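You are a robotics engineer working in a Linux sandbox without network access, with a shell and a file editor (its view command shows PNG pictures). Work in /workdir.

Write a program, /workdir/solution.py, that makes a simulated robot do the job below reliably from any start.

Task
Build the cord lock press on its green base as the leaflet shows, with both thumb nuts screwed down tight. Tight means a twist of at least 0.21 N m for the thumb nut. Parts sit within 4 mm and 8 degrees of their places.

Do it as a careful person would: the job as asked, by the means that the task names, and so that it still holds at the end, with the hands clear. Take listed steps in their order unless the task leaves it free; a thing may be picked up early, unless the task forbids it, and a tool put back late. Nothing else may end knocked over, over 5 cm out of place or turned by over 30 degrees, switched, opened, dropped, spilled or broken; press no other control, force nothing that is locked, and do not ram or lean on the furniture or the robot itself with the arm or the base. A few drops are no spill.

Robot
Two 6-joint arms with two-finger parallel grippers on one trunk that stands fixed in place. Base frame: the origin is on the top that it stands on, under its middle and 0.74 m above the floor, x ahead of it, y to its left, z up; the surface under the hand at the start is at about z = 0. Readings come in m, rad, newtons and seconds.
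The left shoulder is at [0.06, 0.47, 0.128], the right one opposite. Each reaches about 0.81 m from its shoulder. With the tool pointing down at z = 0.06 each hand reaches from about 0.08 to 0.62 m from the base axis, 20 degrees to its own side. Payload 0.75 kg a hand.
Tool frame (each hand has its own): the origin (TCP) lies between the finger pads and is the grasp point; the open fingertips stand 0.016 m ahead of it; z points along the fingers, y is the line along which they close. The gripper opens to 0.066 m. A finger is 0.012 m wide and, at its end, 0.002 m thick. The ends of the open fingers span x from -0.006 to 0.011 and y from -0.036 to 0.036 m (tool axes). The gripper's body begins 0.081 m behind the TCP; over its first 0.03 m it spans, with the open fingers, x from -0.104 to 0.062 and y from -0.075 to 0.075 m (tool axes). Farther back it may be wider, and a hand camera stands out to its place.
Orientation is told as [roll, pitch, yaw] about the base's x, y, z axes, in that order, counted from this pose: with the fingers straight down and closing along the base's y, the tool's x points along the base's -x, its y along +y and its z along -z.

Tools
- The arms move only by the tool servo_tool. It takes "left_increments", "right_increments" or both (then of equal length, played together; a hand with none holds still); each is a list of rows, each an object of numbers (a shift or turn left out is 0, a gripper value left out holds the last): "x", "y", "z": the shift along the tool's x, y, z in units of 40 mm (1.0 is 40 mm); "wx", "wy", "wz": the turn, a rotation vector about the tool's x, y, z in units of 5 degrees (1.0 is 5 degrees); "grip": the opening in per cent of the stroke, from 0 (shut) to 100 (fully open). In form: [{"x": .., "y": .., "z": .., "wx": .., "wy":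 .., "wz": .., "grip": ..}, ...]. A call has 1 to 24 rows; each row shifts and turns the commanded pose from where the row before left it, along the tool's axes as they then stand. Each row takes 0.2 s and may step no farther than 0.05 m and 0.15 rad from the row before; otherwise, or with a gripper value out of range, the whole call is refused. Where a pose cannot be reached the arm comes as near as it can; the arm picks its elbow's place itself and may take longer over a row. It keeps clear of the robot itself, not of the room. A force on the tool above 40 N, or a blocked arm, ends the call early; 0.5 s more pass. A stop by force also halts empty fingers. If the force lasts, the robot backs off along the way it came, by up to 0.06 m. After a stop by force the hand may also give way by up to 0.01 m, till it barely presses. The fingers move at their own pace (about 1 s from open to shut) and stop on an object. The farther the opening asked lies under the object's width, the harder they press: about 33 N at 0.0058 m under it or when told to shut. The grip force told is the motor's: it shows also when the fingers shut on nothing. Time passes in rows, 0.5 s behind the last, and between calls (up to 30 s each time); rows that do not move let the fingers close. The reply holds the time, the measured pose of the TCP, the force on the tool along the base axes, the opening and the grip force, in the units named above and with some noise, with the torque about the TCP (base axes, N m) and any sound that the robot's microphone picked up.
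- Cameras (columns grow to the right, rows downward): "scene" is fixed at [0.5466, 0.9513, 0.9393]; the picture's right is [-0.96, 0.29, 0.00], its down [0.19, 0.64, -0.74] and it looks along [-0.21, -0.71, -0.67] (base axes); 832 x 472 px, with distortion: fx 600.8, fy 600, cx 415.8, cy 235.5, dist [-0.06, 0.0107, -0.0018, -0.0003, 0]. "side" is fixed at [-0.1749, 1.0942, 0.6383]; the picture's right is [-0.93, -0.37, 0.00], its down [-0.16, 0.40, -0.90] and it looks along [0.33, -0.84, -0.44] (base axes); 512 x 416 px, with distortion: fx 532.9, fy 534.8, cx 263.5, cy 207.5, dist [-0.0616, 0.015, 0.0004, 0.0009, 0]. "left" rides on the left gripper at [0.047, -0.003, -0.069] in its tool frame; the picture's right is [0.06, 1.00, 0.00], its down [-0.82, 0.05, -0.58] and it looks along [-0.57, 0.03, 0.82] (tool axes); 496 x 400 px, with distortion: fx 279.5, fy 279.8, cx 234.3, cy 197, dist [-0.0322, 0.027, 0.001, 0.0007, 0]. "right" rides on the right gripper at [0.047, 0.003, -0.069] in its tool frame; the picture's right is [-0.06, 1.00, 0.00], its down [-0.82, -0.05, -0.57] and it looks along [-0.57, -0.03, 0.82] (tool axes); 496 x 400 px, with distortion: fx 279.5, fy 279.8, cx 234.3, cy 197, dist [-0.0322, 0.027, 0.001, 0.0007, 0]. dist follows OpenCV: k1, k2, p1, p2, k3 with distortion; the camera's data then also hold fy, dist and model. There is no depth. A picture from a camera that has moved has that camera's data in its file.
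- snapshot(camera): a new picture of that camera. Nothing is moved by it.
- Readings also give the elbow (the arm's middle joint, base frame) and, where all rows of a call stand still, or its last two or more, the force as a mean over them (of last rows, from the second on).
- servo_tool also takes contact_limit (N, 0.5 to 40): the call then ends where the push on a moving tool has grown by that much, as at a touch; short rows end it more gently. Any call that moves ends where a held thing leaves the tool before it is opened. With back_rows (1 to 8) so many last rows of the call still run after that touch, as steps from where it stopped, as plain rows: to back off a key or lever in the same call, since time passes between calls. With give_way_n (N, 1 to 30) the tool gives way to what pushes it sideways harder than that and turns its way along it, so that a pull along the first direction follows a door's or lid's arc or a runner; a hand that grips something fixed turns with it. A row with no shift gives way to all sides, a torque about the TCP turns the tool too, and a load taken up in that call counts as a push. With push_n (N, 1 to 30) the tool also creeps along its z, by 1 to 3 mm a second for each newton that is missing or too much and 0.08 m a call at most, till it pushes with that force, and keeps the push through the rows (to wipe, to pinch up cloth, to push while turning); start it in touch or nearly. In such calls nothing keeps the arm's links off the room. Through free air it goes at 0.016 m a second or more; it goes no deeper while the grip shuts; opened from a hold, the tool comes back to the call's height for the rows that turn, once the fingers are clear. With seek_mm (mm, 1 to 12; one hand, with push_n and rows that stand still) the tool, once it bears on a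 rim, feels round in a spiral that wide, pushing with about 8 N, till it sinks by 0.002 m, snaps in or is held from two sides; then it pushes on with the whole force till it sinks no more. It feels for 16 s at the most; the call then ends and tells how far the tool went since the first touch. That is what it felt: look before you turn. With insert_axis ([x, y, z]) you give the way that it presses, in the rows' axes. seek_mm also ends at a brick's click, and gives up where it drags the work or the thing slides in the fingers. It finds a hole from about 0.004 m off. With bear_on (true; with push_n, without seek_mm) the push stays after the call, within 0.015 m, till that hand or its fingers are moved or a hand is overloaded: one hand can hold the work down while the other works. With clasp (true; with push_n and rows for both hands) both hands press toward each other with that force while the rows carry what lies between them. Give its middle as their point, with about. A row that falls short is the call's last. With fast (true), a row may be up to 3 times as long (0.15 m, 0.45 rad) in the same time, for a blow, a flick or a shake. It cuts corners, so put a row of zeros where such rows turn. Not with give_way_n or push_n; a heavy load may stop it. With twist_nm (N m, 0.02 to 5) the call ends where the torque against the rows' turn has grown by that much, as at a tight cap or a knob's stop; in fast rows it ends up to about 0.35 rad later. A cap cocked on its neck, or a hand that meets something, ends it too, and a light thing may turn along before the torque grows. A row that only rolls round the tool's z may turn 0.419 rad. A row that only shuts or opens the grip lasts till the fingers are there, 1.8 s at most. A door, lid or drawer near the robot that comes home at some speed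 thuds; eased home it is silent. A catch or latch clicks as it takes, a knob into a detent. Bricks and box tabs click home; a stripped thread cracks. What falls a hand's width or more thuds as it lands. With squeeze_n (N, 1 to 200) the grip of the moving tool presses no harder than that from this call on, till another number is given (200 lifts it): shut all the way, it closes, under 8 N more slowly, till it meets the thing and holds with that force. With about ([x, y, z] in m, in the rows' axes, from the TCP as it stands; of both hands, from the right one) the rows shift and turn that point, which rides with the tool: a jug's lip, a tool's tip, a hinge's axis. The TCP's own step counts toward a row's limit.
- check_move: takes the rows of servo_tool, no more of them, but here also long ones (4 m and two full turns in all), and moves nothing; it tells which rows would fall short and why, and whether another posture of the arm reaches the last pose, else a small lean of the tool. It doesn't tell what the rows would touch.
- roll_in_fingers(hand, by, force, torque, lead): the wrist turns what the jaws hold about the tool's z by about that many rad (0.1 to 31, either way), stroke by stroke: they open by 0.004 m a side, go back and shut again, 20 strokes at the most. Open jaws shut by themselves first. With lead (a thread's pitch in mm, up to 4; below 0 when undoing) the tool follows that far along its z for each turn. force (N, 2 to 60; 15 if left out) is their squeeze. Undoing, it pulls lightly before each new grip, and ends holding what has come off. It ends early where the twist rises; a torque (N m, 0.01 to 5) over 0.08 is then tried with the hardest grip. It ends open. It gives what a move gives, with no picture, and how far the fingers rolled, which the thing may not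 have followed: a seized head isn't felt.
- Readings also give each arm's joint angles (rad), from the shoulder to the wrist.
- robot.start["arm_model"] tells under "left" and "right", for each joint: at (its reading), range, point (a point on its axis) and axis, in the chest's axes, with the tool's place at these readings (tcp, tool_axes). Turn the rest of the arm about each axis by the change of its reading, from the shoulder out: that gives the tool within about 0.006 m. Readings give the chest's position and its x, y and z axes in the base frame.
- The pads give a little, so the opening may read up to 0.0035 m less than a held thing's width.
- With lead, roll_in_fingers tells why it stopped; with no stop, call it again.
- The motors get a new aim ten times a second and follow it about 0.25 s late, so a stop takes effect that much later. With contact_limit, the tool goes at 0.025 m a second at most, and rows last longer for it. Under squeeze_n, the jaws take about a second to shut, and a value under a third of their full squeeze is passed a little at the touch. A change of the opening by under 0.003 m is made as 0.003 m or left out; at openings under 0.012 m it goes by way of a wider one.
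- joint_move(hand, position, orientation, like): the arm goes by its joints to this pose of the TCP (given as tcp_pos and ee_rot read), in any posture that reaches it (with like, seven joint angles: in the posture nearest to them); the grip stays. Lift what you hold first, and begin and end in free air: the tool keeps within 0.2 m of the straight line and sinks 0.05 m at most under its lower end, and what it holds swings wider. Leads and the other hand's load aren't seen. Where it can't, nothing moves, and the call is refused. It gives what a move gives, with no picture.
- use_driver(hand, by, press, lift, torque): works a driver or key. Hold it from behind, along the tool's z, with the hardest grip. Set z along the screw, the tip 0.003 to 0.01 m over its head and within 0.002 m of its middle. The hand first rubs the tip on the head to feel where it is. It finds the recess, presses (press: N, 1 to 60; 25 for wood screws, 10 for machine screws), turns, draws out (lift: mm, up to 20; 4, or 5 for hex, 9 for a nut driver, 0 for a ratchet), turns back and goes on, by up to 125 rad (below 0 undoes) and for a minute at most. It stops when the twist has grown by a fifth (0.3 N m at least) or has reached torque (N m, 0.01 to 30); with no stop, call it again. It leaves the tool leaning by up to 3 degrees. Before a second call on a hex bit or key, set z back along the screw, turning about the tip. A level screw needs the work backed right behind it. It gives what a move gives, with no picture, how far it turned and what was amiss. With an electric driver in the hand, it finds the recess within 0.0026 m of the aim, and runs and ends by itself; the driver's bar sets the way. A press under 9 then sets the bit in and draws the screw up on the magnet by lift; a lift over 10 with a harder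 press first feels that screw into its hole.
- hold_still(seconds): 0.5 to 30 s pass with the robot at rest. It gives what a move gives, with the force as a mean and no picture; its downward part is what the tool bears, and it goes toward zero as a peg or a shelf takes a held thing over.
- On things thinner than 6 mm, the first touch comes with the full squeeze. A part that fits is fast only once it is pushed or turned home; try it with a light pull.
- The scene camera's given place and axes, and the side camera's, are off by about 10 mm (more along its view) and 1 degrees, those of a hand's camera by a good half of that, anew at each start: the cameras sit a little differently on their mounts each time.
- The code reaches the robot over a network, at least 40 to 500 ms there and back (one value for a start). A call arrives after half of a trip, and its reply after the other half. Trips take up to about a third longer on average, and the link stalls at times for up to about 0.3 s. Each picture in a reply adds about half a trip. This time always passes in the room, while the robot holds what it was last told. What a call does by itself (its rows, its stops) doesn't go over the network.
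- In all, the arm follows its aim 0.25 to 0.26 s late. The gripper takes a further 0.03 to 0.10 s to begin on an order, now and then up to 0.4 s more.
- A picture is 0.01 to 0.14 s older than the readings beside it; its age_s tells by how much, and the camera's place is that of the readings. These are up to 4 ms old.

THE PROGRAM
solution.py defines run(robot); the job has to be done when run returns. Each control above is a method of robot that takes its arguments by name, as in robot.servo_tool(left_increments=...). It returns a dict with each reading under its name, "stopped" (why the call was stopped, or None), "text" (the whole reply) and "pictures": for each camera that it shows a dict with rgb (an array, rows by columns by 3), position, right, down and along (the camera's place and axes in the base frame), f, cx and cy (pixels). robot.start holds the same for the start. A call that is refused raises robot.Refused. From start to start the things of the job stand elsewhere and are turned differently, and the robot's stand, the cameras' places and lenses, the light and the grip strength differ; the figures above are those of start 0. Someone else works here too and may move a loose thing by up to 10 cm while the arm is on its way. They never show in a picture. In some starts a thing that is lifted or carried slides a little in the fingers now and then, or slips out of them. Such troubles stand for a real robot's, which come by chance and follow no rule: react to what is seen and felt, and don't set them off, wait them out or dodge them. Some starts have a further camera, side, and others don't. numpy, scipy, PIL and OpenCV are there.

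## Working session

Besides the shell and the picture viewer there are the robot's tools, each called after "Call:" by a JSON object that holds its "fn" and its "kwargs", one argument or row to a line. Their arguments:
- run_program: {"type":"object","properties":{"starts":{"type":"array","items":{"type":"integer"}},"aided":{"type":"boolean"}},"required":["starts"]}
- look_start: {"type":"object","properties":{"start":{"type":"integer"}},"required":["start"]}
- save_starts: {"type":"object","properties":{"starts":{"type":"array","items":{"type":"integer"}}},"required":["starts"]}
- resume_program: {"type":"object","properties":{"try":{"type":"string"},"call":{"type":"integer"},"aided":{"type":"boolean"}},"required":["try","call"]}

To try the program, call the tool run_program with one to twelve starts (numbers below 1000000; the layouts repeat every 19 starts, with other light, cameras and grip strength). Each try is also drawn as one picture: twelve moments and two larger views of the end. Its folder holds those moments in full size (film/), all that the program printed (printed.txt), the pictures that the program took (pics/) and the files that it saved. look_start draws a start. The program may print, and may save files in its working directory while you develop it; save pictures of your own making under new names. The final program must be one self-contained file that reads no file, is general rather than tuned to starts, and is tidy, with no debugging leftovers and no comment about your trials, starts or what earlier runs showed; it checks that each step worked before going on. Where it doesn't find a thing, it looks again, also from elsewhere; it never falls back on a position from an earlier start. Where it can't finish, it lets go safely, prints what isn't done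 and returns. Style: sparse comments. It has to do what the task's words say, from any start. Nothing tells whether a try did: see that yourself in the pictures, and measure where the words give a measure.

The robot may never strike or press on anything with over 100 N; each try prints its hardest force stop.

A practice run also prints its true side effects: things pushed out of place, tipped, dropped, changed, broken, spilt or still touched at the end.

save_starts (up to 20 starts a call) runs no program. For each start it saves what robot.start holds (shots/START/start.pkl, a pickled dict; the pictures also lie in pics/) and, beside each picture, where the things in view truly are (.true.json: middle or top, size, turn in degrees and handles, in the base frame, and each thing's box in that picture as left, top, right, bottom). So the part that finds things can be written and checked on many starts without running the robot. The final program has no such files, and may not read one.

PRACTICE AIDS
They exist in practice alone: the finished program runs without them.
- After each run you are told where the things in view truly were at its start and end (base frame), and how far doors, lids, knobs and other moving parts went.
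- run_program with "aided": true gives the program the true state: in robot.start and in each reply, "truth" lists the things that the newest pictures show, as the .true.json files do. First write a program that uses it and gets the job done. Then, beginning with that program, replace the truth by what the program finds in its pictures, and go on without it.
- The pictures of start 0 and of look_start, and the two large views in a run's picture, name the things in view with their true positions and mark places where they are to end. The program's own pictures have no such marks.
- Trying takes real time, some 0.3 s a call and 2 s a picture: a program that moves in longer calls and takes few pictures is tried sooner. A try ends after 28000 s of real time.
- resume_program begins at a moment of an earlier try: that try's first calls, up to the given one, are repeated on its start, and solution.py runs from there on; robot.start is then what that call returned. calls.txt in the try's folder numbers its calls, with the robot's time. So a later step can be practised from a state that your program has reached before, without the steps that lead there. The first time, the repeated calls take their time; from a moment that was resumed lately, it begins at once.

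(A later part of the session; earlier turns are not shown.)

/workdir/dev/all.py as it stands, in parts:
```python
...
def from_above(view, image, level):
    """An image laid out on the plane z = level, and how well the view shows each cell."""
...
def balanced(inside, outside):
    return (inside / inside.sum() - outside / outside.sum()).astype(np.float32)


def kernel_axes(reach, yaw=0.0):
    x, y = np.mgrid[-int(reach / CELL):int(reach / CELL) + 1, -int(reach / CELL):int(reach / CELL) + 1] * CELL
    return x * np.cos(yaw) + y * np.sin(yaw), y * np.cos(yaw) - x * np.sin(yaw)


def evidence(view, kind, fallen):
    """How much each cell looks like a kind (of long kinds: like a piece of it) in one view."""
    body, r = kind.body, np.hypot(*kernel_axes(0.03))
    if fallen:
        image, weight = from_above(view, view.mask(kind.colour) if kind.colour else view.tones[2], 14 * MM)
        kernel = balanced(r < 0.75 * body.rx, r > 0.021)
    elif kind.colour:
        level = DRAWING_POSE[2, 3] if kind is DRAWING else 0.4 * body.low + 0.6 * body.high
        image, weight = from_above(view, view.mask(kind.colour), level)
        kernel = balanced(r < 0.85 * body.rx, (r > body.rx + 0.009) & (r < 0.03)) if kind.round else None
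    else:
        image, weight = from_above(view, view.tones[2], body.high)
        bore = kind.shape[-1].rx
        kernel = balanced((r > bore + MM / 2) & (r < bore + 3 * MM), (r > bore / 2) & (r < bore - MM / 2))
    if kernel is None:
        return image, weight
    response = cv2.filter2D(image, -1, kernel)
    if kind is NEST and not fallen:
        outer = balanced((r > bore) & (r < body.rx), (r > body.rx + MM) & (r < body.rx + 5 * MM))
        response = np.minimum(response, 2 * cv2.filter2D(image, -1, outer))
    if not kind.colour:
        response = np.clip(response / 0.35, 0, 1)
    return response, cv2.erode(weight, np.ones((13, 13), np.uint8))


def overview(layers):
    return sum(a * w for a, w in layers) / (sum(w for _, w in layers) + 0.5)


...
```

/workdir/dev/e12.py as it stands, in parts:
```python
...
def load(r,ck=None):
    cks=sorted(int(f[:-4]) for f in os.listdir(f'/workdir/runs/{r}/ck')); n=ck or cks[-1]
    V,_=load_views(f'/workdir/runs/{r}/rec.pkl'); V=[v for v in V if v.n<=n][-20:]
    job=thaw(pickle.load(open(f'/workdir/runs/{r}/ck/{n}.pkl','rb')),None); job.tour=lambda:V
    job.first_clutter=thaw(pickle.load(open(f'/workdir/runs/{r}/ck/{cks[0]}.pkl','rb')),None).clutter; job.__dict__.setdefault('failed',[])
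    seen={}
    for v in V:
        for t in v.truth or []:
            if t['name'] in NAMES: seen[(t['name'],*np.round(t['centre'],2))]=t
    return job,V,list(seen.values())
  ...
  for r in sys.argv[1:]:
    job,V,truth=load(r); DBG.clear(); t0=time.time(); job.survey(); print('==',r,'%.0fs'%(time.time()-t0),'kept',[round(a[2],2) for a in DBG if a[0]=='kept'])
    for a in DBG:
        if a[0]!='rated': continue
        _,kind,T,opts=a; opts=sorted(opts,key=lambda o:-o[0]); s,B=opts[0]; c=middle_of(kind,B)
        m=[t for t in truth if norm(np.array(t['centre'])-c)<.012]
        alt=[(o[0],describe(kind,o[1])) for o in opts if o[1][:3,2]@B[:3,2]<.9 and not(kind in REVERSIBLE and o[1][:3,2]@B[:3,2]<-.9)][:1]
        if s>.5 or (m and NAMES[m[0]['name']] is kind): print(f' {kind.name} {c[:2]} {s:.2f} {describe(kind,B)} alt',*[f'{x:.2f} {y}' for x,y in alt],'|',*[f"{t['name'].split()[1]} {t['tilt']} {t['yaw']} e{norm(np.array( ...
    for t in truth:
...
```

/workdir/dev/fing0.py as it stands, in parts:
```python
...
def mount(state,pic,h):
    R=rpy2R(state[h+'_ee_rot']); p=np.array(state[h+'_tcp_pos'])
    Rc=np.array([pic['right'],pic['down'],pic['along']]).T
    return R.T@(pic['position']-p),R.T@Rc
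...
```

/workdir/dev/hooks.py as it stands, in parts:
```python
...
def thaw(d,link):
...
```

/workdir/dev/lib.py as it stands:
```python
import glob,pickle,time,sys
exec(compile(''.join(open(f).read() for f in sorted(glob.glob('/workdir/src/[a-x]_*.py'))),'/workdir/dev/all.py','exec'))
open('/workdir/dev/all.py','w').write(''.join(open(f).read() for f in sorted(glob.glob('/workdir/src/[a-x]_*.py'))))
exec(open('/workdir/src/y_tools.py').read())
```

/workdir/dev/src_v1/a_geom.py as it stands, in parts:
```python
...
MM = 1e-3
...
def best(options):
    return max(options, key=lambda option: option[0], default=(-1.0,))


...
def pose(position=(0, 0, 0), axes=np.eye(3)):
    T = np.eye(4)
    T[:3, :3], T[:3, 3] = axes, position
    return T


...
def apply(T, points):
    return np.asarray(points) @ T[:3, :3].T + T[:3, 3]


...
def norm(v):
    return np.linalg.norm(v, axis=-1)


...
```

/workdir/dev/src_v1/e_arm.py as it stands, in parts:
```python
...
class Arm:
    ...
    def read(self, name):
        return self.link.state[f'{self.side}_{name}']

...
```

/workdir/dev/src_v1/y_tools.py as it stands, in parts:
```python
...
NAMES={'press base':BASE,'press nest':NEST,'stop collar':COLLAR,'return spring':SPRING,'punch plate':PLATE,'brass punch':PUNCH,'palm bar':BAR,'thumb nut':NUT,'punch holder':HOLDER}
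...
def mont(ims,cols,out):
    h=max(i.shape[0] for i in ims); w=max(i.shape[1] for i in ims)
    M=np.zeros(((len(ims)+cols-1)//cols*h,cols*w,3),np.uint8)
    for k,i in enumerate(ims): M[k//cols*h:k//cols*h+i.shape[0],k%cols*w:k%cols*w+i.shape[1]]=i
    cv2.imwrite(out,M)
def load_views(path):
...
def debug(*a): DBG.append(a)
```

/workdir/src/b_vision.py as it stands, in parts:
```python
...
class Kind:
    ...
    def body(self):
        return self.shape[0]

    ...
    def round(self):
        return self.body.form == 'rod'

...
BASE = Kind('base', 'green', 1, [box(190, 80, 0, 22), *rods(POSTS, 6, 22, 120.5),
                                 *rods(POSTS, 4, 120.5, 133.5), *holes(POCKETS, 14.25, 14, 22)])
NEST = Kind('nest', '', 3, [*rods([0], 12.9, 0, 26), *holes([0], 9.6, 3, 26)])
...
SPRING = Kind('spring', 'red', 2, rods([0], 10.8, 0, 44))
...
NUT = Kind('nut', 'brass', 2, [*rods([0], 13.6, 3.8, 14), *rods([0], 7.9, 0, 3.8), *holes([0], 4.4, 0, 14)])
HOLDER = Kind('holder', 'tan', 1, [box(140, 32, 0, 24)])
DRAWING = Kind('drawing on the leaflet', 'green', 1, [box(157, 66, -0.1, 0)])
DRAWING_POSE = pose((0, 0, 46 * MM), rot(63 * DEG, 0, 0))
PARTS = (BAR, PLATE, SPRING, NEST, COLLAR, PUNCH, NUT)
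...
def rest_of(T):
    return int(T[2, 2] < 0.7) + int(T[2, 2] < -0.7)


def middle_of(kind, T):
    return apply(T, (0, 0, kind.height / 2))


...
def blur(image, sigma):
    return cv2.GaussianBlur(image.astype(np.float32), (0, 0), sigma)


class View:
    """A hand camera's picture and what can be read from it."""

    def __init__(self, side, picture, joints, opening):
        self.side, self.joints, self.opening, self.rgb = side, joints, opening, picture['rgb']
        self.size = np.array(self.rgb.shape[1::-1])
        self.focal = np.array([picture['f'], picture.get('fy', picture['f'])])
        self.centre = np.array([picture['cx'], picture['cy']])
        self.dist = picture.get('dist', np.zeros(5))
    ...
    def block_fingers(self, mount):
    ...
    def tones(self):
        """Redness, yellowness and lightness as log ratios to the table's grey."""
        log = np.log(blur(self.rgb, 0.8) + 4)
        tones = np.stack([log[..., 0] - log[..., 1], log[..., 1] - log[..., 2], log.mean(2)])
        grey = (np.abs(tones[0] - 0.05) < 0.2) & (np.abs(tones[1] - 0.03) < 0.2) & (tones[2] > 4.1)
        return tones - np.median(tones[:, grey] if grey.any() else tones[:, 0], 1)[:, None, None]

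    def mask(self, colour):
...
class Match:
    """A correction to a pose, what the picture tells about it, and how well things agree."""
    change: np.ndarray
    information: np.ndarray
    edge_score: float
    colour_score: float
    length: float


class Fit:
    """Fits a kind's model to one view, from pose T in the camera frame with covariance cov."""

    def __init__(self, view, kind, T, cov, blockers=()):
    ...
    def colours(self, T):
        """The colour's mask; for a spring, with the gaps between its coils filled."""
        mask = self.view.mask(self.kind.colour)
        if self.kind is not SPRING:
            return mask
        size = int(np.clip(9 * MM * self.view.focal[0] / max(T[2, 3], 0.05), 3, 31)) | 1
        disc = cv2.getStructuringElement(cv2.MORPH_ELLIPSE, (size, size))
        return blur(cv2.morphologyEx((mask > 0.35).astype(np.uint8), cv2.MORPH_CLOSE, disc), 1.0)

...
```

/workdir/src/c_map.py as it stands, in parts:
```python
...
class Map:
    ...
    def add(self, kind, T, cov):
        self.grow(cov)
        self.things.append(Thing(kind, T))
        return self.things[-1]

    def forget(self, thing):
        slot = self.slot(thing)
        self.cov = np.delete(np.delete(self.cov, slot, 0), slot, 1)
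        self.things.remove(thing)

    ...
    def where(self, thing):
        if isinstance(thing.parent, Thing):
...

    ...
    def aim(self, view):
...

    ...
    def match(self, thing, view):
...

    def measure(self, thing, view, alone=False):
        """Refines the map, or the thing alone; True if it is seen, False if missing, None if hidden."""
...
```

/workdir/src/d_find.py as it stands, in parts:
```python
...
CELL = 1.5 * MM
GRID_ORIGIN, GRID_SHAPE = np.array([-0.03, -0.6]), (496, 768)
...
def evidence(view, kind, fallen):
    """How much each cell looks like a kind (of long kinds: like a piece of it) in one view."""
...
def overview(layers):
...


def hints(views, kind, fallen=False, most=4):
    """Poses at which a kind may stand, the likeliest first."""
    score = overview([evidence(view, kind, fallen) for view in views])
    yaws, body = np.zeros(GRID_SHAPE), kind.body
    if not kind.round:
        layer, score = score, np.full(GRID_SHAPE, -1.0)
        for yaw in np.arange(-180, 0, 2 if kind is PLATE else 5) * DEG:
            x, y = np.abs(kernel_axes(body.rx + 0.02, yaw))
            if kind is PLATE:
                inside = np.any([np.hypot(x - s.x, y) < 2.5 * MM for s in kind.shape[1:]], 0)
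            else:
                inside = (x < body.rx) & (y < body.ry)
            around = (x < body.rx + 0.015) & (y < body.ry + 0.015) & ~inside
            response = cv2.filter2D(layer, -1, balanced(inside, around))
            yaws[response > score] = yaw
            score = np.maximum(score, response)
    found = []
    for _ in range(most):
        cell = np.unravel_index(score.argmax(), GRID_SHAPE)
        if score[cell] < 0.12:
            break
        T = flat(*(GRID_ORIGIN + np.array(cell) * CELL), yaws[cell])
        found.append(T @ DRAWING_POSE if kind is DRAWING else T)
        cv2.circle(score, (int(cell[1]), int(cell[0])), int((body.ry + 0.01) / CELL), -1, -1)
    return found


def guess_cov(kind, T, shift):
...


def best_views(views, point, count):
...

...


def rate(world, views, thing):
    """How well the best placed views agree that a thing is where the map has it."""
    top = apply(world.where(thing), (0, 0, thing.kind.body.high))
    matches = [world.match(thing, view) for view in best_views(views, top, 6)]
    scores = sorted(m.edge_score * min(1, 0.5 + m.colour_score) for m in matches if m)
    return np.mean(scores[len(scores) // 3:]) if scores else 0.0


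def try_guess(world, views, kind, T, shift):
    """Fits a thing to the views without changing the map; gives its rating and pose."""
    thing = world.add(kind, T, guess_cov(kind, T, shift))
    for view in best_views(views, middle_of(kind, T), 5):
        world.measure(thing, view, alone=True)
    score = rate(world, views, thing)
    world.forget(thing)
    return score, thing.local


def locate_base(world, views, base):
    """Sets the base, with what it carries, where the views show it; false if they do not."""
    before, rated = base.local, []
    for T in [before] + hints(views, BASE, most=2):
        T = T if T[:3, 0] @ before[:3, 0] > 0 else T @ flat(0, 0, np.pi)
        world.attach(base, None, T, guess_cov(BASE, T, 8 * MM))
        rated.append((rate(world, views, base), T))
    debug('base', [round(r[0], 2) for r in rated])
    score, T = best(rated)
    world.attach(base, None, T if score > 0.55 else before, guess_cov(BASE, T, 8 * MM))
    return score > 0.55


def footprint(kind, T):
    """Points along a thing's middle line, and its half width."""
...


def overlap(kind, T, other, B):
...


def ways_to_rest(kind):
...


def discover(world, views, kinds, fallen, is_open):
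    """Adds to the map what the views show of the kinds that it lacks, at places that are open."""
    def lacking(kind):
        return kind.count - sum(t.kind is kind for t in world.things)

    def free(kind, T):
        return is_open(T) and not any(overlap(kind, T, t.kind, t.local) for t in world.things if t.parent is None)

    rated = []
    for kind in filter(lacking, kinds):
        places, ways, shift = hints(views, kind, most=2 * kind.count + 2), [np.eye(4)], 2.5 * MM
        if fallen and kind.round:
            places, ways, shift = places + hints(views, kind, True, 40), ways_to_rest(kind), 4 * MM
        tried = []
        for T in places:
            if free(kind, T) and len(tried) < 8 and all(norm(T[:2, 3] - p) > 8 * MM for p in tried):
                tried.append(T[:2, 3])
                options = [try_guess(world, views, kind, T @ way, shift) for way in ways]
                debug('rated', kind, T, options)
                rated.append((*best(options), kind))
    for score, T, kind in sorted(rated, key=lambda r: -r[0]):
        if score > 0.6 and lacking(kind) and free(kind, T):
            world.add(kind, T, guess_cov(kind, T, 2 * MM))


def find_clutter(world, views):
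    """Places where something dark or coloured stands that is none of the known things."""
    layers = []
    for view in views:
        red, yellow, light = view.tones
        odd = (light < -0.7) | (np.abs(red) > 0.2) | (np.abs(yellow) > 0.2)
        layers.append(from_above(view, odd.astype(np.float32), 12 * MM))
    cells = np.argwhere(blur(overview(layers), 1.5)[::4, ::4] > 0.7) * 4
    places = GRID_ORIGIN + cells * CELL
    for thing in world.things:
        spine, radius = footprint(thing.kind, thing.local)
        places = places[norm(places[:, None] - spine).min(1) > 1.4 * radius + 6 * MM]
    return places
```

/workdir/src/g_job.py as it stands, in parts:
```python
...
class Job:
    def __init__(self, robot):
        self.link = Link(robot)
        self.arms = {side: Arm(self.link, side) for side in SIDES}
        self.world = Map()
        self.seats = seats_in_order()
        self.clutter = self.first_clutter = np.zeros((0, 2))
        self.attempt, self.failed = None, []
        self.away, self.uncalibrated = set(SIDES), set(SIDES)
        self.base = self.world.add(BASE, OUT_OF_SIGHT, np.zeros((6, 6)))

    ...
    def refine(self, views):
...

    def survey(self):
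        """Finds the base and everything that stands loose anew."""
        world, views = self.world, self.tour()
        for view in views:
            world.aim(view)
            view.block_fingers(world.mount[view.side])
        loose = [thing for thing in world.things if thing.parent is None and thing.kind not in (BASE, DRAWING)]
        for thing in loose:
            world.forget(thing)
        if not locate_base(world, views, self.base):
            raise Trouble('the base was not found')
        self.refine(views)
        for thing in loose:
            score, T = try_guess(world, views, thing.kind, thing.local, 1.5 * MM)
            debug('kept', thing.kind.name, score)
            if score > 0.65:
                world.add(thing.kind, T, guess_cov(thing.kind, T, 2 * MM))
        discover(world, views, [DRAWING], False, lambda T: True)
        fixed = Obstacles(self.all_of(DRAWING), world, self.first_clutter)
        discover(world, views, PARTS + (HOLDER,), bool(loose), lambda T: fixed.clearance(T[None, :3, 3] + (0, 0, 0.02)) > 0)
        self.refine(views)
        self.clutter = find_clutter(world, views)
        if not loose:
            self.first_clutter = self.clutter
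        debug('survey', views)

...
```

```bash
cd /workdir; cat > dev/ed.py <<'E'
def sub(f,a,b,n=1):
    f='/workdir/src/'+f; s=open(f).read(); assert s.count(a)==n,(f,a,s.count(a)); open(f,'w').write(s.replace(a,b))
def between(f,a,b,new):
    f='/workdir/src/'+f; s=open(f).read(); i=s.index(a); j=s.index(b,i) if b else len(s); open(f,'w').write(s[:i]+new+s[j:])
A,B,C,D,E_,F,G='a_geom.py b_vision.py c_map.py d_find.py e_arm.py f_room.py g_job.py'.split()
E
cd dev; python - <<'E'
from ed import *
between(D,'def hints(','    yaws, body =','''class Scenery:
    """The first pictures of the table without the parts: what looks like a part in them is none."""

    def __init__(self, views, parts):
        self.views, self.bare = views, np.ones(GRID_SHAPE, np.float32)
        for part in parts:
            spine, radius = footprint(part.kind, part.local)
            for row, column in ((spine - GRID_ORIGIN) / CELL).astype(int).tolist():
                cv2.circle(self.bare, (column, row), int((radius + 0.015) / CELL), 0, -1)

    def lure(self, kind, fallen):
        score = overview([evidence(view, kind, fallen) for view in self.views]) * self.bare
        return cv2.dilate(np.maximum(score, 0), np.ones((9, 9), np.uint8))


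def hints(views, kind, most, fallen=False, scenery=None):
    """Poses at which a kind may stand, the likeliest first."""
    score = overview([evidence(view, kind, fallen) for view in views])
    if scenery and kind.round:
        score -= scenery.lure(kind, fallen)
''')
sub(D,"hints(views, BASE, most=2)","hints(views, BASE, 2)")
between(D,'def rate(','def locate_base','''def rate(world, views, thing):
    """How well the best placed views agree with the map on a thing, and how much edge that explains."""
    top = apply(world.where(thing), (0, 0, thing.kind.body.high))
    matches = [m for m in (world.match(thing, view) for view in best_views(views, top, 6)) if m]
    scores = sorted(m.edge_score * min(1, 0.5 + m.colour_score) for m in matches)
    if not scores:
        return 0.0, 0.0
    return np.mean(scores[len(scores) // 3:]), np.mean([m.support for m in matches])


def try_guess(world, views, kind, T, shift):
    """Fits a thing to the views without changing the map; gives its support, rating and pose."""
    thing = world.add(kind, T, guess_cov(kind, T, shift))
    for view in best_views(views, middle_of(kind, T), 5):
        world.measure(thing, view, alone=True)
    score, support = rate(world, views, thing)
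    world.forget(thing)
    return support, score, thing.local


''')
sub(D,"rated.append((rate(world, views, base), T))","rated.append((rate(world, views, base)[0], T))")
between(D,'def discover','def find_clutter','''def discover(world, views, kinds, scenery=None):
    """Adds to the map what the views show of the kinds that it lacks; with a scenery, also fallen parts."""
    def lacking(kind):
        return kind.count - sum(t.kind is kind for t in world.things)

    def free(kind, T):
        return not any(overlap(kind, T, t.kind, t.local) for t in world.things if t.parent is None)

    rated = []
    for kind in filter(lacking, kinds):
        places, ways, shift = hints(views, kind, 2 * kind.count + 2, False, scenery), [np.eye(4)], 2.5 * MM
        if scenery and kind.round:
            places, ways, shift = hints(views, kind, 12, True, scenery) + places, ways_to_rest(kind), 4 * MM
        tried = []
        for T in places:
            if free(kind, T) and all(norm(T[:2, 3] - place) > 8 * MM for place in tried):
                tried.append(T[:2, 3])
                options = [try_guess(world, views, kind, T @ way, shift) for way in ways]
                debug('rated', kind, T, options)
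                top = max(score for _, score, _ in options)
                rated.append((*best(o for o in options if o[1] > top - 0.15)[1:], kind))
    for score, T, kind in sorted(rated, key=lambda r: -r[0]):
        if score > (0.5 if kind is SPRING else 0.65) and lacking(kind) and free(kind, T):
            world.add(kind, T, guess_cov(kind, T, 2 * MM))


''')
sub(B,"""    colour_score: float
    length: float
""","""    colour_score: float
    length: float

    @property
    def support(self):
        return self.length * (3 * self.edge_score - 2)
""")
sub(G,"self.clutter = self.first_clutter = np.zeros((0, 2))","self.clutter, self.scenery = np.zeros((0, 2)), None")
between(G,"            score, T = try_guess","        debug('survey', views)",'''            _, score, T = try_guess(world, views, thing.kind, thing.local, 1.5 * MM)
            debug('kept', thing.kind.name, round(score, 2))
            if score > 0.7:
                world.add(thing.kind, T, guess_cov(thing.kind, T, 2 * MM))
        discover(world, views, PARTS + (HOLDER, DRAWING), self.scenery)
        self.refine(views)
        self.clutter = find_clutter(world, views)
        self.scenery = self.scenery or Scenery(views, [thing for thing in world.things if thing.kind in PARTS])
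''')
s=open('e12.py').read()
s=s.replace("V,_=load_views(f'/workdir/runs/{r}/rec.pkl'); V=","V,_=load_views(f'/workdir/runs/{r}/rec.pkl'); V0=V[:20]; V=")
s=s.replace("job.first_clutter=thaw(pickle.load(open(f'/workdir/runs/{r}/ck/{cks[0]}.pkl','rb')),None).clutter;","w=thaw(pickle.load(open(f'/workdir/runs/{r}/ck/{cks[0]}.pkl','rb')),None).world; [(w.aim(v),v.block_fingers(w.mount[v.side])) for v in V0]; job.scenery=Scenery(V0,[t for t in w.things if t.kind in PARTS]);")
s=s.replace("opts=sorted(opts,key=lambda o:-o[0]); s,B=opts[0]","top=max(o[1] for o in opts); opts=[(o[0],o[2],o[1]) for o in sorted(opts,key=lambda o:-o[0]+1e3*(o[1]<=top-.15))]; sp,B,s=opts[0]")
s=s.replace("{s:.2f} {describe","{s:.2f} {sp:.0f} {describe").replace("{x:.2f} {y}","{x:.0f} {y}").replace("if s>.5 or (m and NAMES[m[0]['name']] is kind): print","ok=m and NAMES[m[0]['name']] is kind\n        if (s>.62 and not ok) or (ok and (kind in(NEST,NUT) or s<.8 or rest_of(B)!=round(m[0]['tilt']/90))): print").replace("[round(a[2],2) for a","[float(a[2]) for a")
open('e12.py','w').write(s)
E
export OMP_NUM_THREADS=1; (python e12.py 018_start16 018_start17 > /tmp/a.txt 2>&1 &  python e12.py 018_start18 018_start21 > /tmp/b.txt 2>&1; wait); cat /tmp/a.txt /tmp/b.txt
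```

```text
== 018_start16 173s kept [0.99, 0.99, 0.86]
 spring [ 0.46 -0.1 ] 0.66 -24 L81 alt -122 U | spring 90 -10.0 e1
 spring [0.21 0.14] 0.94 62 U alt -138 L39 | spring 180 123.0 e1
 spring [ 0.46 -0.1 ] 0.59 -41 L81 alt -122 U | spring 90 -10.0 e2
 spring [0.21 0.14] 0.94 61 U alt -97 L82 | spring 180 123.0 e2
 spring [ 0.46 -0.1 ] 0.58 -42 L92 alt -118 U | spring 90 -10.0 e3
 nest [0.3  0.52] 0.78 19 L1 alt 10 L-179 |
 nest [0.26 0.36] 0.85 99 U alt 35 I | nest 0 53.0 e2
 nest [0.16 0.3 ] 0.88 87 U alt 53 I | nest 0 148.0 e2
 nest [0.19 0.44] 0.64 -33 L5 alt -49 L98 |
 collar [0.22 0.43] 0.68 -18 L0 alt -73 U |
 nut [ 0.24 -0.2 ] 0.84 53 U alt -78 L-96 | nut 0 -127.0 e2
 nut [ 0.2  -0.16] 0.82 79 I alt 38 U | nut 180 -133.0 e3
 nut [ 0.22 -0.03] 0.67 -23 L-168 alt -24 L-5 | punch 180 15.0 e6
  MISSED press nest [0.107, -0.151, 0.013] 90
== 018_start17 142s kept [0.99, 0.99, 0.95]
 spring [0.05 0.05] 0.75 6 L98 alt -122 U | spring 90 7.0 e4
 spring [0.34 0.33] 0.74 -3 L59 alt -84 U | spring 90 -31.0 e3
 spring [0.05 0.05] 0.77 10 L98 alt -103 U | spring 90 7.0 e3
 spring [0.34 0.33] 0.55 -62 L74 alt -86 U | spring 90 -31.0 e1
 spring [0.34 0.33] 0.67 -19 L58 alt -81 U | spring 90 -31.0 e5
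 nest [0.21 0.53] 0.72 -12 L-169 alt -34 L12 |
 nest [ 0.43 -0.27] 0.97 94 L-58 alt 89 L123 | nest 90 33.0 e2
 nest [0.09 0.18] 0.91 111 U alt 69 I | nest 0 -37.0 e2
 punch [ 0.33 -0.37] 0.65 -14 L-13 alt -26 L86 | nut 90 169.0 e11
 punch [ 0.48 -0.33] 0.78 1 L-59 alt -12 L121 | punch 81 26.0 e5
 punch [ 0.33 -0.37] 0.66 -12 L-14 alt -37 L23 | nut 90 169.0 e11
 punch [ 0.48 -0.33] 0.79 1 L-60 alt -17 L99 | punch 81 26.0 e5
 punch [ 0.48 -0.33] 0.71 -14 L-64 alt -53 L-29 | punch 81 26.0 e6
 nut [ 0.04 -0.27] 0.87 23 U alt -56 L60 | nut 0 78.0 e4
 nut [ 0.34 -0.37] 0.91 92 L-101 alt 20 L80 | nut 90 169.0 e2
  MISSED press nest [0.111, -0.004, 0.013] 180
== 018_start18 172s kept [1.0, 0.99, 0.9]
 spring [ 0.24 -0.09] 0.67 -32 L59 alt -99 U | spring 90 150.0 e5
 spring [ 0.24 -0.1 ] 0.53 -66 L62 alt -95 U | spring 90 150.0 e4
 nest [0.15 0.13] 0.92 125 U alt 93 I | nest 0 148.0 e3
 nest [0.31 0.04] 0.89 96 U alt 72 I | nest 0 -164.0 e2
 nest [0.43 0.08] 0.88 105 U alt 70 I | nest 0 -177.0 e2
 collar [ 0.27 -0.09] 0.77 11 L1 alt -5 L140 |
 nut [ 0.33 -0.42] 0.85 67 U alt -68 L128 | nut 0 158.0 e2
 nut [ 0.51 -0.45] 0.93 34 U alt -22 L115 | nut 0 -81.0 e2
 nut [0.15 0.04] 0.62 -6 L145 alt -40 L-40 |
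 nut [ 0.26 -0.4 ] 0.69 -8 L80 alt -16 L-121 |
== 018_start21 111s kept [0.83, 0.98, 0.9]
 spring [0.19 0.15] 0.72 -11 L9 alt -94 U | spring 90 -88.0 e5
 spring [0.2  0.15] 0.72 -14 L1 alt -73 U | spring 90 -88.0 e3
 spring [0.19 0.15] 0.66 -27 L1 alt -97 U | spring 90 -88.0 e6
 nest [0.14 0.02] 0.91 106 U alt 82 I | nest 0 -83.0 e4
 nest [0.14 0.02] 0.91 106 U alt -17 L-1 | nest 0 -83.0 e4
 nut [ 0.44 -0.24] 0.93 96 U alt -54 I | nut 0 -87.0 e4
 nut [ 0.33 -0.37] 0.93 92 U alt -55 L145 | nut 0 -34.0 e5
 nut [ 0.23 -0.01] 0.68 -11 L176 alt -20 U | punch 81 -174.0 e8
 drawing on the leaflet [ 0.56 -0.19] 0.69 -52 L-177 alt |
  MISSED press nest [0.417, 0.136, 0.013] 91
  MISSED press nest [0.392, -0.156, 0.013] 180
```

```bash
cd /workdir/dev; cat > e13.py <<'E'
from e12 import *
ims=[]
for r in ['018_start16','018_start17','018_start21']:
    job,V,truth=load(r); w=job.world
    for v in V: w.aim(v); v.block_fingers(w.mount[v.side])
    a=overview([evidence(v,NEST,True) for v in V]); b=a-job.scenery.lure(NEST,True)
    o=overview([from_above(v,v.tones[2],.014) for v in V])
    for im in (128+o*250,b*400):
        im=cv2.cvtColor(np.clip(im,0,255).astype(np.uint8),cv2.COLOR_GRAY2BGR)
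        for t in truth:
            if t['name']=='press nest':
                c=((t['centre'][:2]-GRID_ORIGIN)/CELL).astype(int); cv2.circle(im,(int(c[1]),int(c[0])),22,(0,0,255) if t['tilt'] else (0,200,0),1)
                if im is not None and t['tilt']: print(r,t['tilt'],a[c[0]-3:c[0]+4,c[1]-3:c[1]+4].max(),b[c[0]-3:c[0]+4,c[1]-3:c[1]+4].max())
        ims.append(im[:440])
mont(ims,2,'v.png')
E
python e13.py | uniq | sort -u
```

```text
018_start16 90 0.8031281 0.59483206
018_start17 180 0.7384161 -0.22480577
018_start17 90 0.7818366 0.6799435
018_start21 180 0.7475651 0.6363782
018_start21 91 0.7660833 0.62562907
```

View /workdir/dev/v.png

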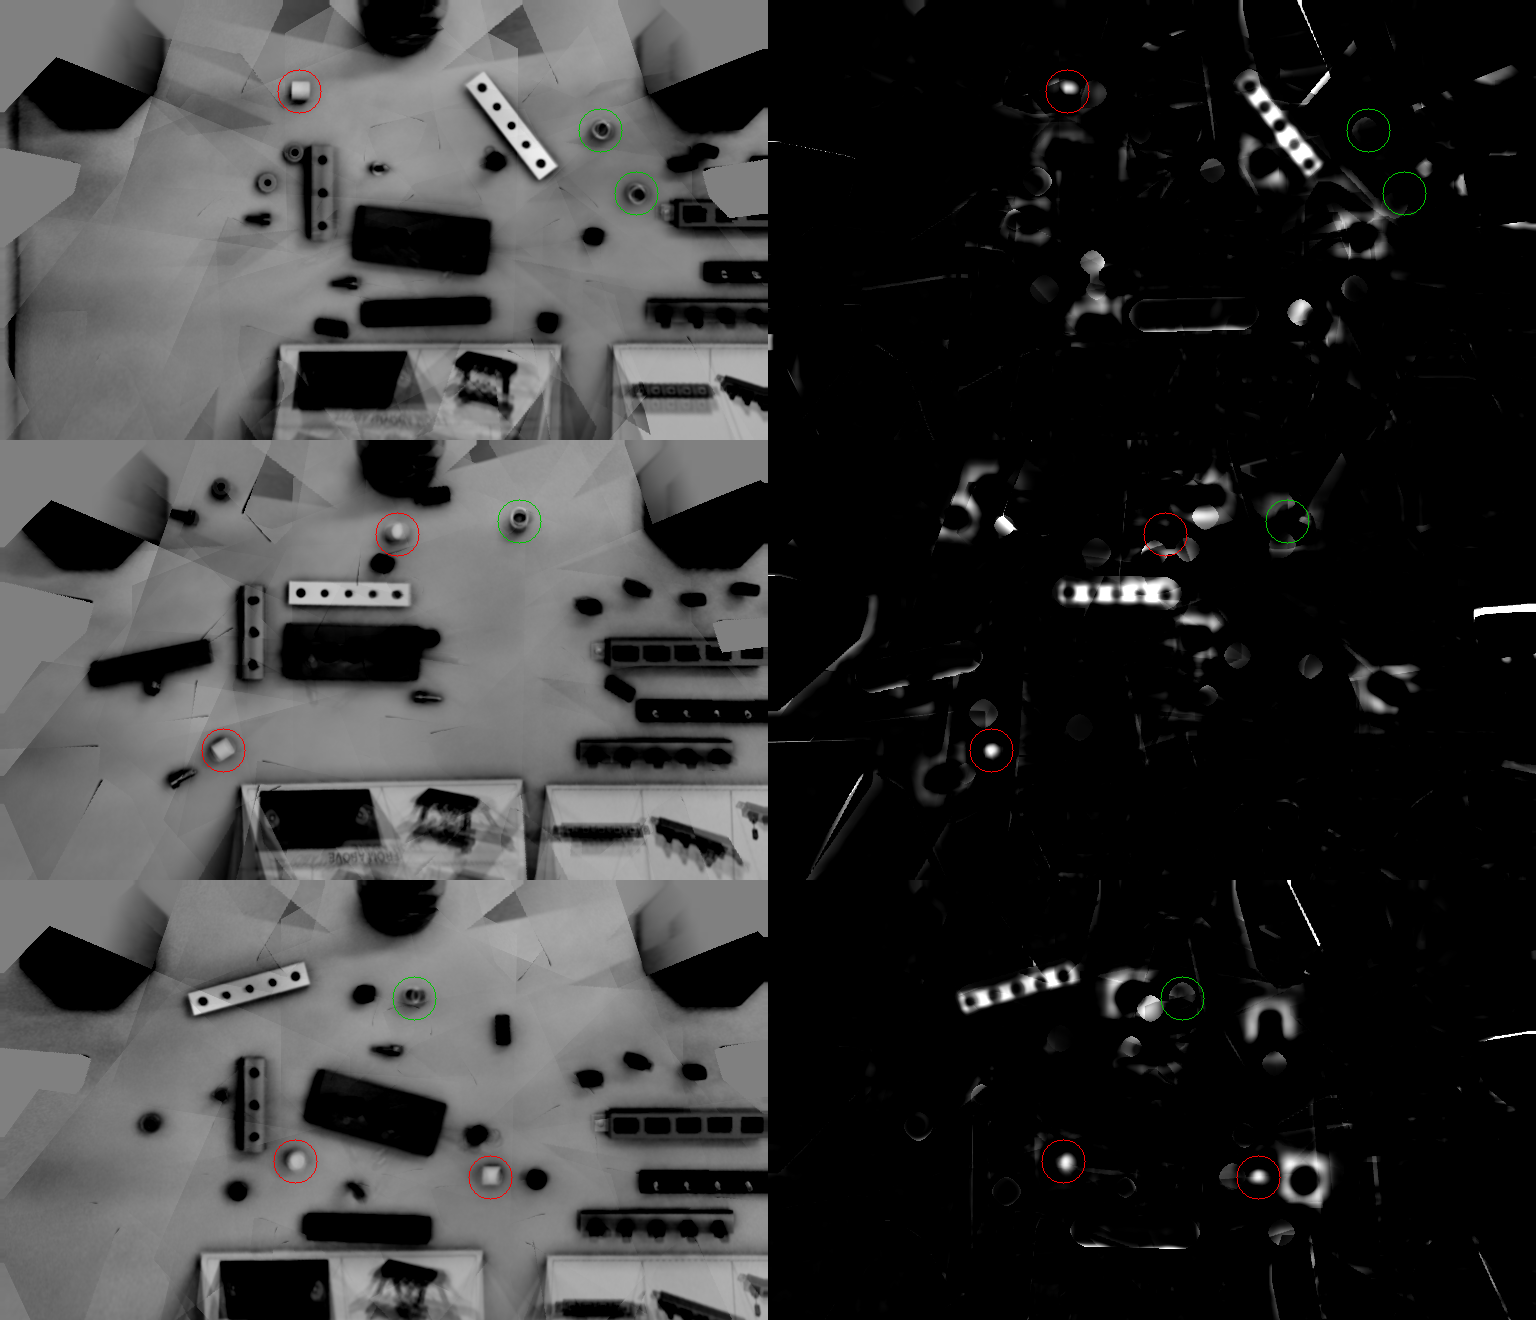

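```bash
cd /workdir/dev; python - <<'E'
from ed import *
between(D,'def evidence(','def overview','''def disc(diameter):
    return cv2.getStructuringElement(cv2.MORPH_ELLIPSE, (int(diameter) | 1,) * 2)


def evidence(view, kind, fallen):
    """How much each cell looks like a kind (of long kinds: like a piece of it) in one view."""
    body, r = kind.body, np.hypot(*kernel_axes(0.03))
    level = DRAWING_POSE[2, 3] if kind is DRAWING else 0.4 * body.low + 0.6 * body.high
    image, weight = from_above(view, view.mask(kind.colour) if kind.colour else view.tones[2],
                               14 * MM if fallen else level if kind.colour else body.high)

    def contrast(inside, outside):
        return cv2.filter2D(image, -1, balanced(inside, outside))

    if kind.colour and not kind.round:
        return image, weight
    if kind.colour:
        response = contrast(r < 0.85 * body.rx, r > body.rx + 9 * MM)
    elif fallen:
        small, large = (cv2.morphologyEx(image, cv2.MORPH_OPEN, disc(d / CELL)) for d in (0.012, 0.042))
        response = np.clip((small - large) / 0.3, 0, 1)
    else:
        bore = kind.shape[-1].rx
        response = contrast((r > bore + MM / 2) & (r < bore + 3 * MM), (r > bore / 2) & (r < bore - MM / 2))
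        if kind is NEST:
            wall = contrast((r > bore) & (r < body.rx), (r > body.rx + MM) & (r < body.rx + 5 * MM))
            response = np.minimum(response, 2 * wall)
        response = np.clip(response / 0.35, 0, 1)
    return response, cv2.erode(weight, np.ones((13, 13), np.uint8))


''')
between(D,'class Scenery','    yaws, body =','''def uncovered(things, margin):
    """Which cells lie farther than a margin from the things on the table."""
    bare = np.ones(GRID_SHAPE, np.float32)
    for thing in things:
        if thing.parent is None:
            spine, radius = footprint(thing.kind, thing.local)
            for row, column in ((spine - GRID_ORIGIN) / CELL).astype(int).tolist():
                cv2.circle(bare, (column, row), int((radius + margin) / CELL), 0, -1)
    return bare


class Scenery:
    """The first pictures of the table without the parts: what looks like a part in them is none."""

    def __init__(self, views, parts):
        self.views, self.bare = views, uncovered(parts, 15 * MM)

    def lure(self, kind, fallen):
        score = overview([evidence(view, kind, fallen) for view in self.views]) * self.bare
        return cv2.dilate(np.maximum(score, 0), np.ones((7, 7), np.uint8))


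def hints(views, kind, most, known=(), fallen=False, scenery=None):
    """Poses beside the known things at which a kind may stand, the likeliest first."""
    score = overview([evidence(view, kind, fallen) for view in views])
    if scenery and kind.round:
        score -= scenery.lure(kind, fallen)
    score = blur(score * uncovered(known, 2 * MM), 2.0 if fallen else 0.1)
''')
between(D,"        places, ways, shift = hints(","                tried.append",'''        places = hints(views, kind, 2 * kind.count + 2, world.things, False, scenery)
        ways, shift, tried = [np.eye(4)], 2.5 * MM, []
        if scenery and kind.round:
            places = hints(views, kind, 8, world.things, True, scenery) + places
            ways, shift = ways_to_rest(kind), 4 * MM
        for T in places:
            if all(norm(T[:2, 3] - place) > 8 * MM for place in tried):
''')
sub(B,"""        size = int(np.clip(9 * MM * self.view.focal[0] / max(T[2, 3], 0.05), 3, 31)) | 1
        disc = cv2.getStructuringElement(cv2.MORPH_ELLIPSE, (size, size))
        return blur(cv2.morphologyEx((mask > 0.35).astype(np.uint8), cv2.MORPH_CLOSE, disc), 1.0)""",
"""        size = np.clip(9 * MM * self.view.focal[0] / max(T[2, 3], 0.05), 3, 31)
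        return blur(cv2.morphologyEx((mask > 0.35).astype(np.uint8), cv2.MORPH_CLOSE, disc(size)), 1.0)""")
s=open('/workdir/src/'+D).read(); dd=s[s.index('def disc('):s.index('def evidence(')]; sub(D,dd,''); sub(B,'class View:',dd+'class View:')
s=open('e12.py').read().replace("kind in(NEST,NUT) or s<.8","kind is NEST or s<.62")
open('e12.py','w').write(s)
E
export OMP_NUM_THREADS=1; (python e12.py 018_start16 018_start17 017_start14 > /tmp/a.txt 2>&1 &  python e12.py 018_start18 018_start21 017_start15 > /tmp/b.txt 2>&1; wait); cat /tmp/a.txt /tmp/b.txt
```

```text
== 018_start16 148s kept [0.99, 0.99, 0.86]
 spring [0.21 0.14] 0.94 62 U alt -112 L85 | spring 180 123.0 e1
 nest [ 0.46 -0.11] 0.83 49 L-100 alt -15 L98 | spring 90 -10.0 e10
 nest [ 0.2  -0.15] 0.68 -13 L84 alt -13 I |
 nest [ 0.1  -0.15] 0.89 79 L-92 alt 37 L88 | nest 90 -1.0 e3
 nest [0.26 0.36] 0.85 99 U alt 35 I | nest 0 53.0 e2
 nest [0.16 0.3 ] 0.88 87 U alt 53 I | nest 0 148.0 e2
 nest [0.19 0.44] 0.64 -33 L5 alt -49 L98 |
 nest [ 0.24 -0.2 ] 0.67 -38 I alt -51 L177 | nut 0 -127.0 e7
 collar [0.22 0.43] 0.68 -17 L0 alt -65 L27 |
 collar [ 0.21 -0.14] 0.62 -17 L54 alt -18 L133 |
 nut [ 0.22 -0.03] 0.62 -24 L173 alt -26 L0 | punch 180 15.0 e5
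== 018_start17 152s kept [0.99, 0.99, 0.95]
 nest [ 0.43 -0.27] 0.98 94 L-58 alt 89 L123 | nest 90 33.0 e3
 nest [0.34 0.32] 0.74 13 L-120 alt -6 L57 |
 nest [0.05 0.06] 0.75 17 L-82 alt 0 L-52 | spring 90 7.0 e8
 nest [ 0.34 -0.37] 0.73 0 L78 alt -15 L-102 | nut 90 169.0 e7
 nest [0.36 0.35] 0.70 -0 L-119 alt -18 L58 |
 nest [0.09 0.18] 0.91 111 U alt 69 I | nest 0 -37.0 e2
 nest [0.09 0.18] 0.90 67 I alt -37 L-21 | nest 0 -37.0 e2
 nest [0.22 0.55] 0.69 6 L1 alt -22 L-165 |
 nest [ 0.33 -0.37] 0.68 -18 L78 alt -22 L-100 | nut 90 169.0 e10
  MISSED press nest [0.111, -0.004, 0.013] 180
== 017_start14 58s kept [0.98, 0.9, 0.94, 0.96]
 punch [ 0.47 -0.19] 0.58 17 L-96 alt -15 L-166 | punch 81 -171.0 e11
== 018_start18 157s kept [1.0, 0.99, 0.9]
 spring [ 0.24 -0.1 ] 0.53 -66 L62 alt -95 U | spring 90 150.0 e4
 nest [ 0.24 -0.08] 0.71 -7 L-118 alt -25 L59 | spring 90 150.0 e8
 nest [ 0.15 -0.04] 0.68 -27 L-131 alt -54 L-179 | collar 0 69.0 e3
 nest [ 0.38 -0.06] 0.63 -48 L101 alt -57 L21 |
 nest [0.15 0.13] 0.92 125 U alt 93 I | nest 0 148.0 e3
 nest [0.31 0.04] 0.89 96 U alt 72 I | nest 0 -164.0 e2
 nest [0.43 0.08] 0.88 105 U alt 70 I | nest 0 -177.0 e2
 nest [0.43 0.09] 0.67 -8 L102 alt -10 L-48 | nest 0 -177.0 e7
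 nest [0.15 0.13] 0.67 -24 L77 alt -40 I | nest 0 148.0 e8
 collar [ 0.27 -0.09] 0.77 11 L1 alt -5 L140 |
 nut [0.15 0.04] 0.62 -6 L145 alt -40 L-40 |
== 018_start21 137s kept [0.83, 0.98, 0.9]
 nest [0.41 0.14] 0.89 83 L91 alt 79 L-90 | nest 91 176.0 e4
 nest [ 0.39 -0.16] 0.87 76 I alt -44 U | nest 180 132.0 e4
 nest [ 0.16 -0.3 ] 0.63 -44 L16 alt -45 L-164 |
 nest [ 0.52 -0.1 ] 0.63 -21 I alt -22 L-2 |
 nest [0.14 0.02] 0.91 106 U alt 82 I | nest 0 -83.0 e4
 nest [ 0.16 -0.3 ] 0.69 -22 L16 alt -24 L-164 |
 nest [0.14 0.02] 0.91 106 U alt -17 L-1 | nest 0 -83.0 e4
 nest [ 0.16 -0.3 ] 0.71 -14 L16 alt -39 L-164 |
 nut [ 0.23 -0.01] 0.67 -13 L176 alt -25 U | punch 81 -174.0 e8
 drawing on the leaflet [ 0.56 -0.19] 0.69 -52 L-177 alt |
 drawing on the leaflet [ 0.54 -0.19] 0.89 246 L-179 alt |
== 017_start15 75s kept [1.0, 0.99, 0.84, 0.83]
```

```bash
cd /workdir; grep -h -B1 SEATED runs/017*/log.txt | grep look | awk '{print $3}' | sort | uniq -c | tr '\n' ' '; echo; grep -h SEATED runs/017*/log.txt | tr -d '[]' | awk '{k=$3; for(i=4;i<=6;i++){a=$i<0?-$i:$i; if(a>m[k,i])m[k,i]=a}; n[k]++} END{for(k in n) print k,n[k],m[k,4],m[k,5],m[k,6]}'; grep -h '=False' runs/017*/log.txt | cut -c1-150 | head; grep -B6 'sits badly' runs/017_start13/log.txt | cut -c1-150; grep -h "missing: \['" runs/017*/log.txt | sed 's/.*missing//' | tr -d "[]':," | tr ' ' '\n' | sort | uniq -c | tr '\n' ' '
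```

```text
      4 bar=True       8 collar=None       4 collar=True      18 nest=True       6 plate=True       1 punch=None      15 punch=True      12 spring=True 
punch 16 1.18 1.12 2.22
plate 6 0.57 0.26 0.69
nest 18 0.88 0.8 0.73
spring 12 0.91 1. 1.66
bar 4 0.35 0.42 1.36
collar 12 0.52 0.36 0.69
[114]   trim n=0 [ 0.18 -0.37  2.78]
[117] look nest=True [294.03 172.5   -0.09] T[0.295, 0.172, 0.013] 38.0 0 missing: []
[122]   trim n=5 [ 2.38 -5.74 11.38]
[123] gripped 0.0241 33.5
[126] look nest=True hand [ 6.1   0.11 24.77] axis [-28.01   0.02 -49.98] missing: []
[126] place -0.036 -0.8961 -1.8326 0
[126] TROUBLE the nest sits badly in the fingers
    129        3 bar       5 base      50 collar      16 drawing       7 holder      16 leaflet      15 nest      13 nut      16 on       8 plate      13 punch      16 spring      16 the 
```

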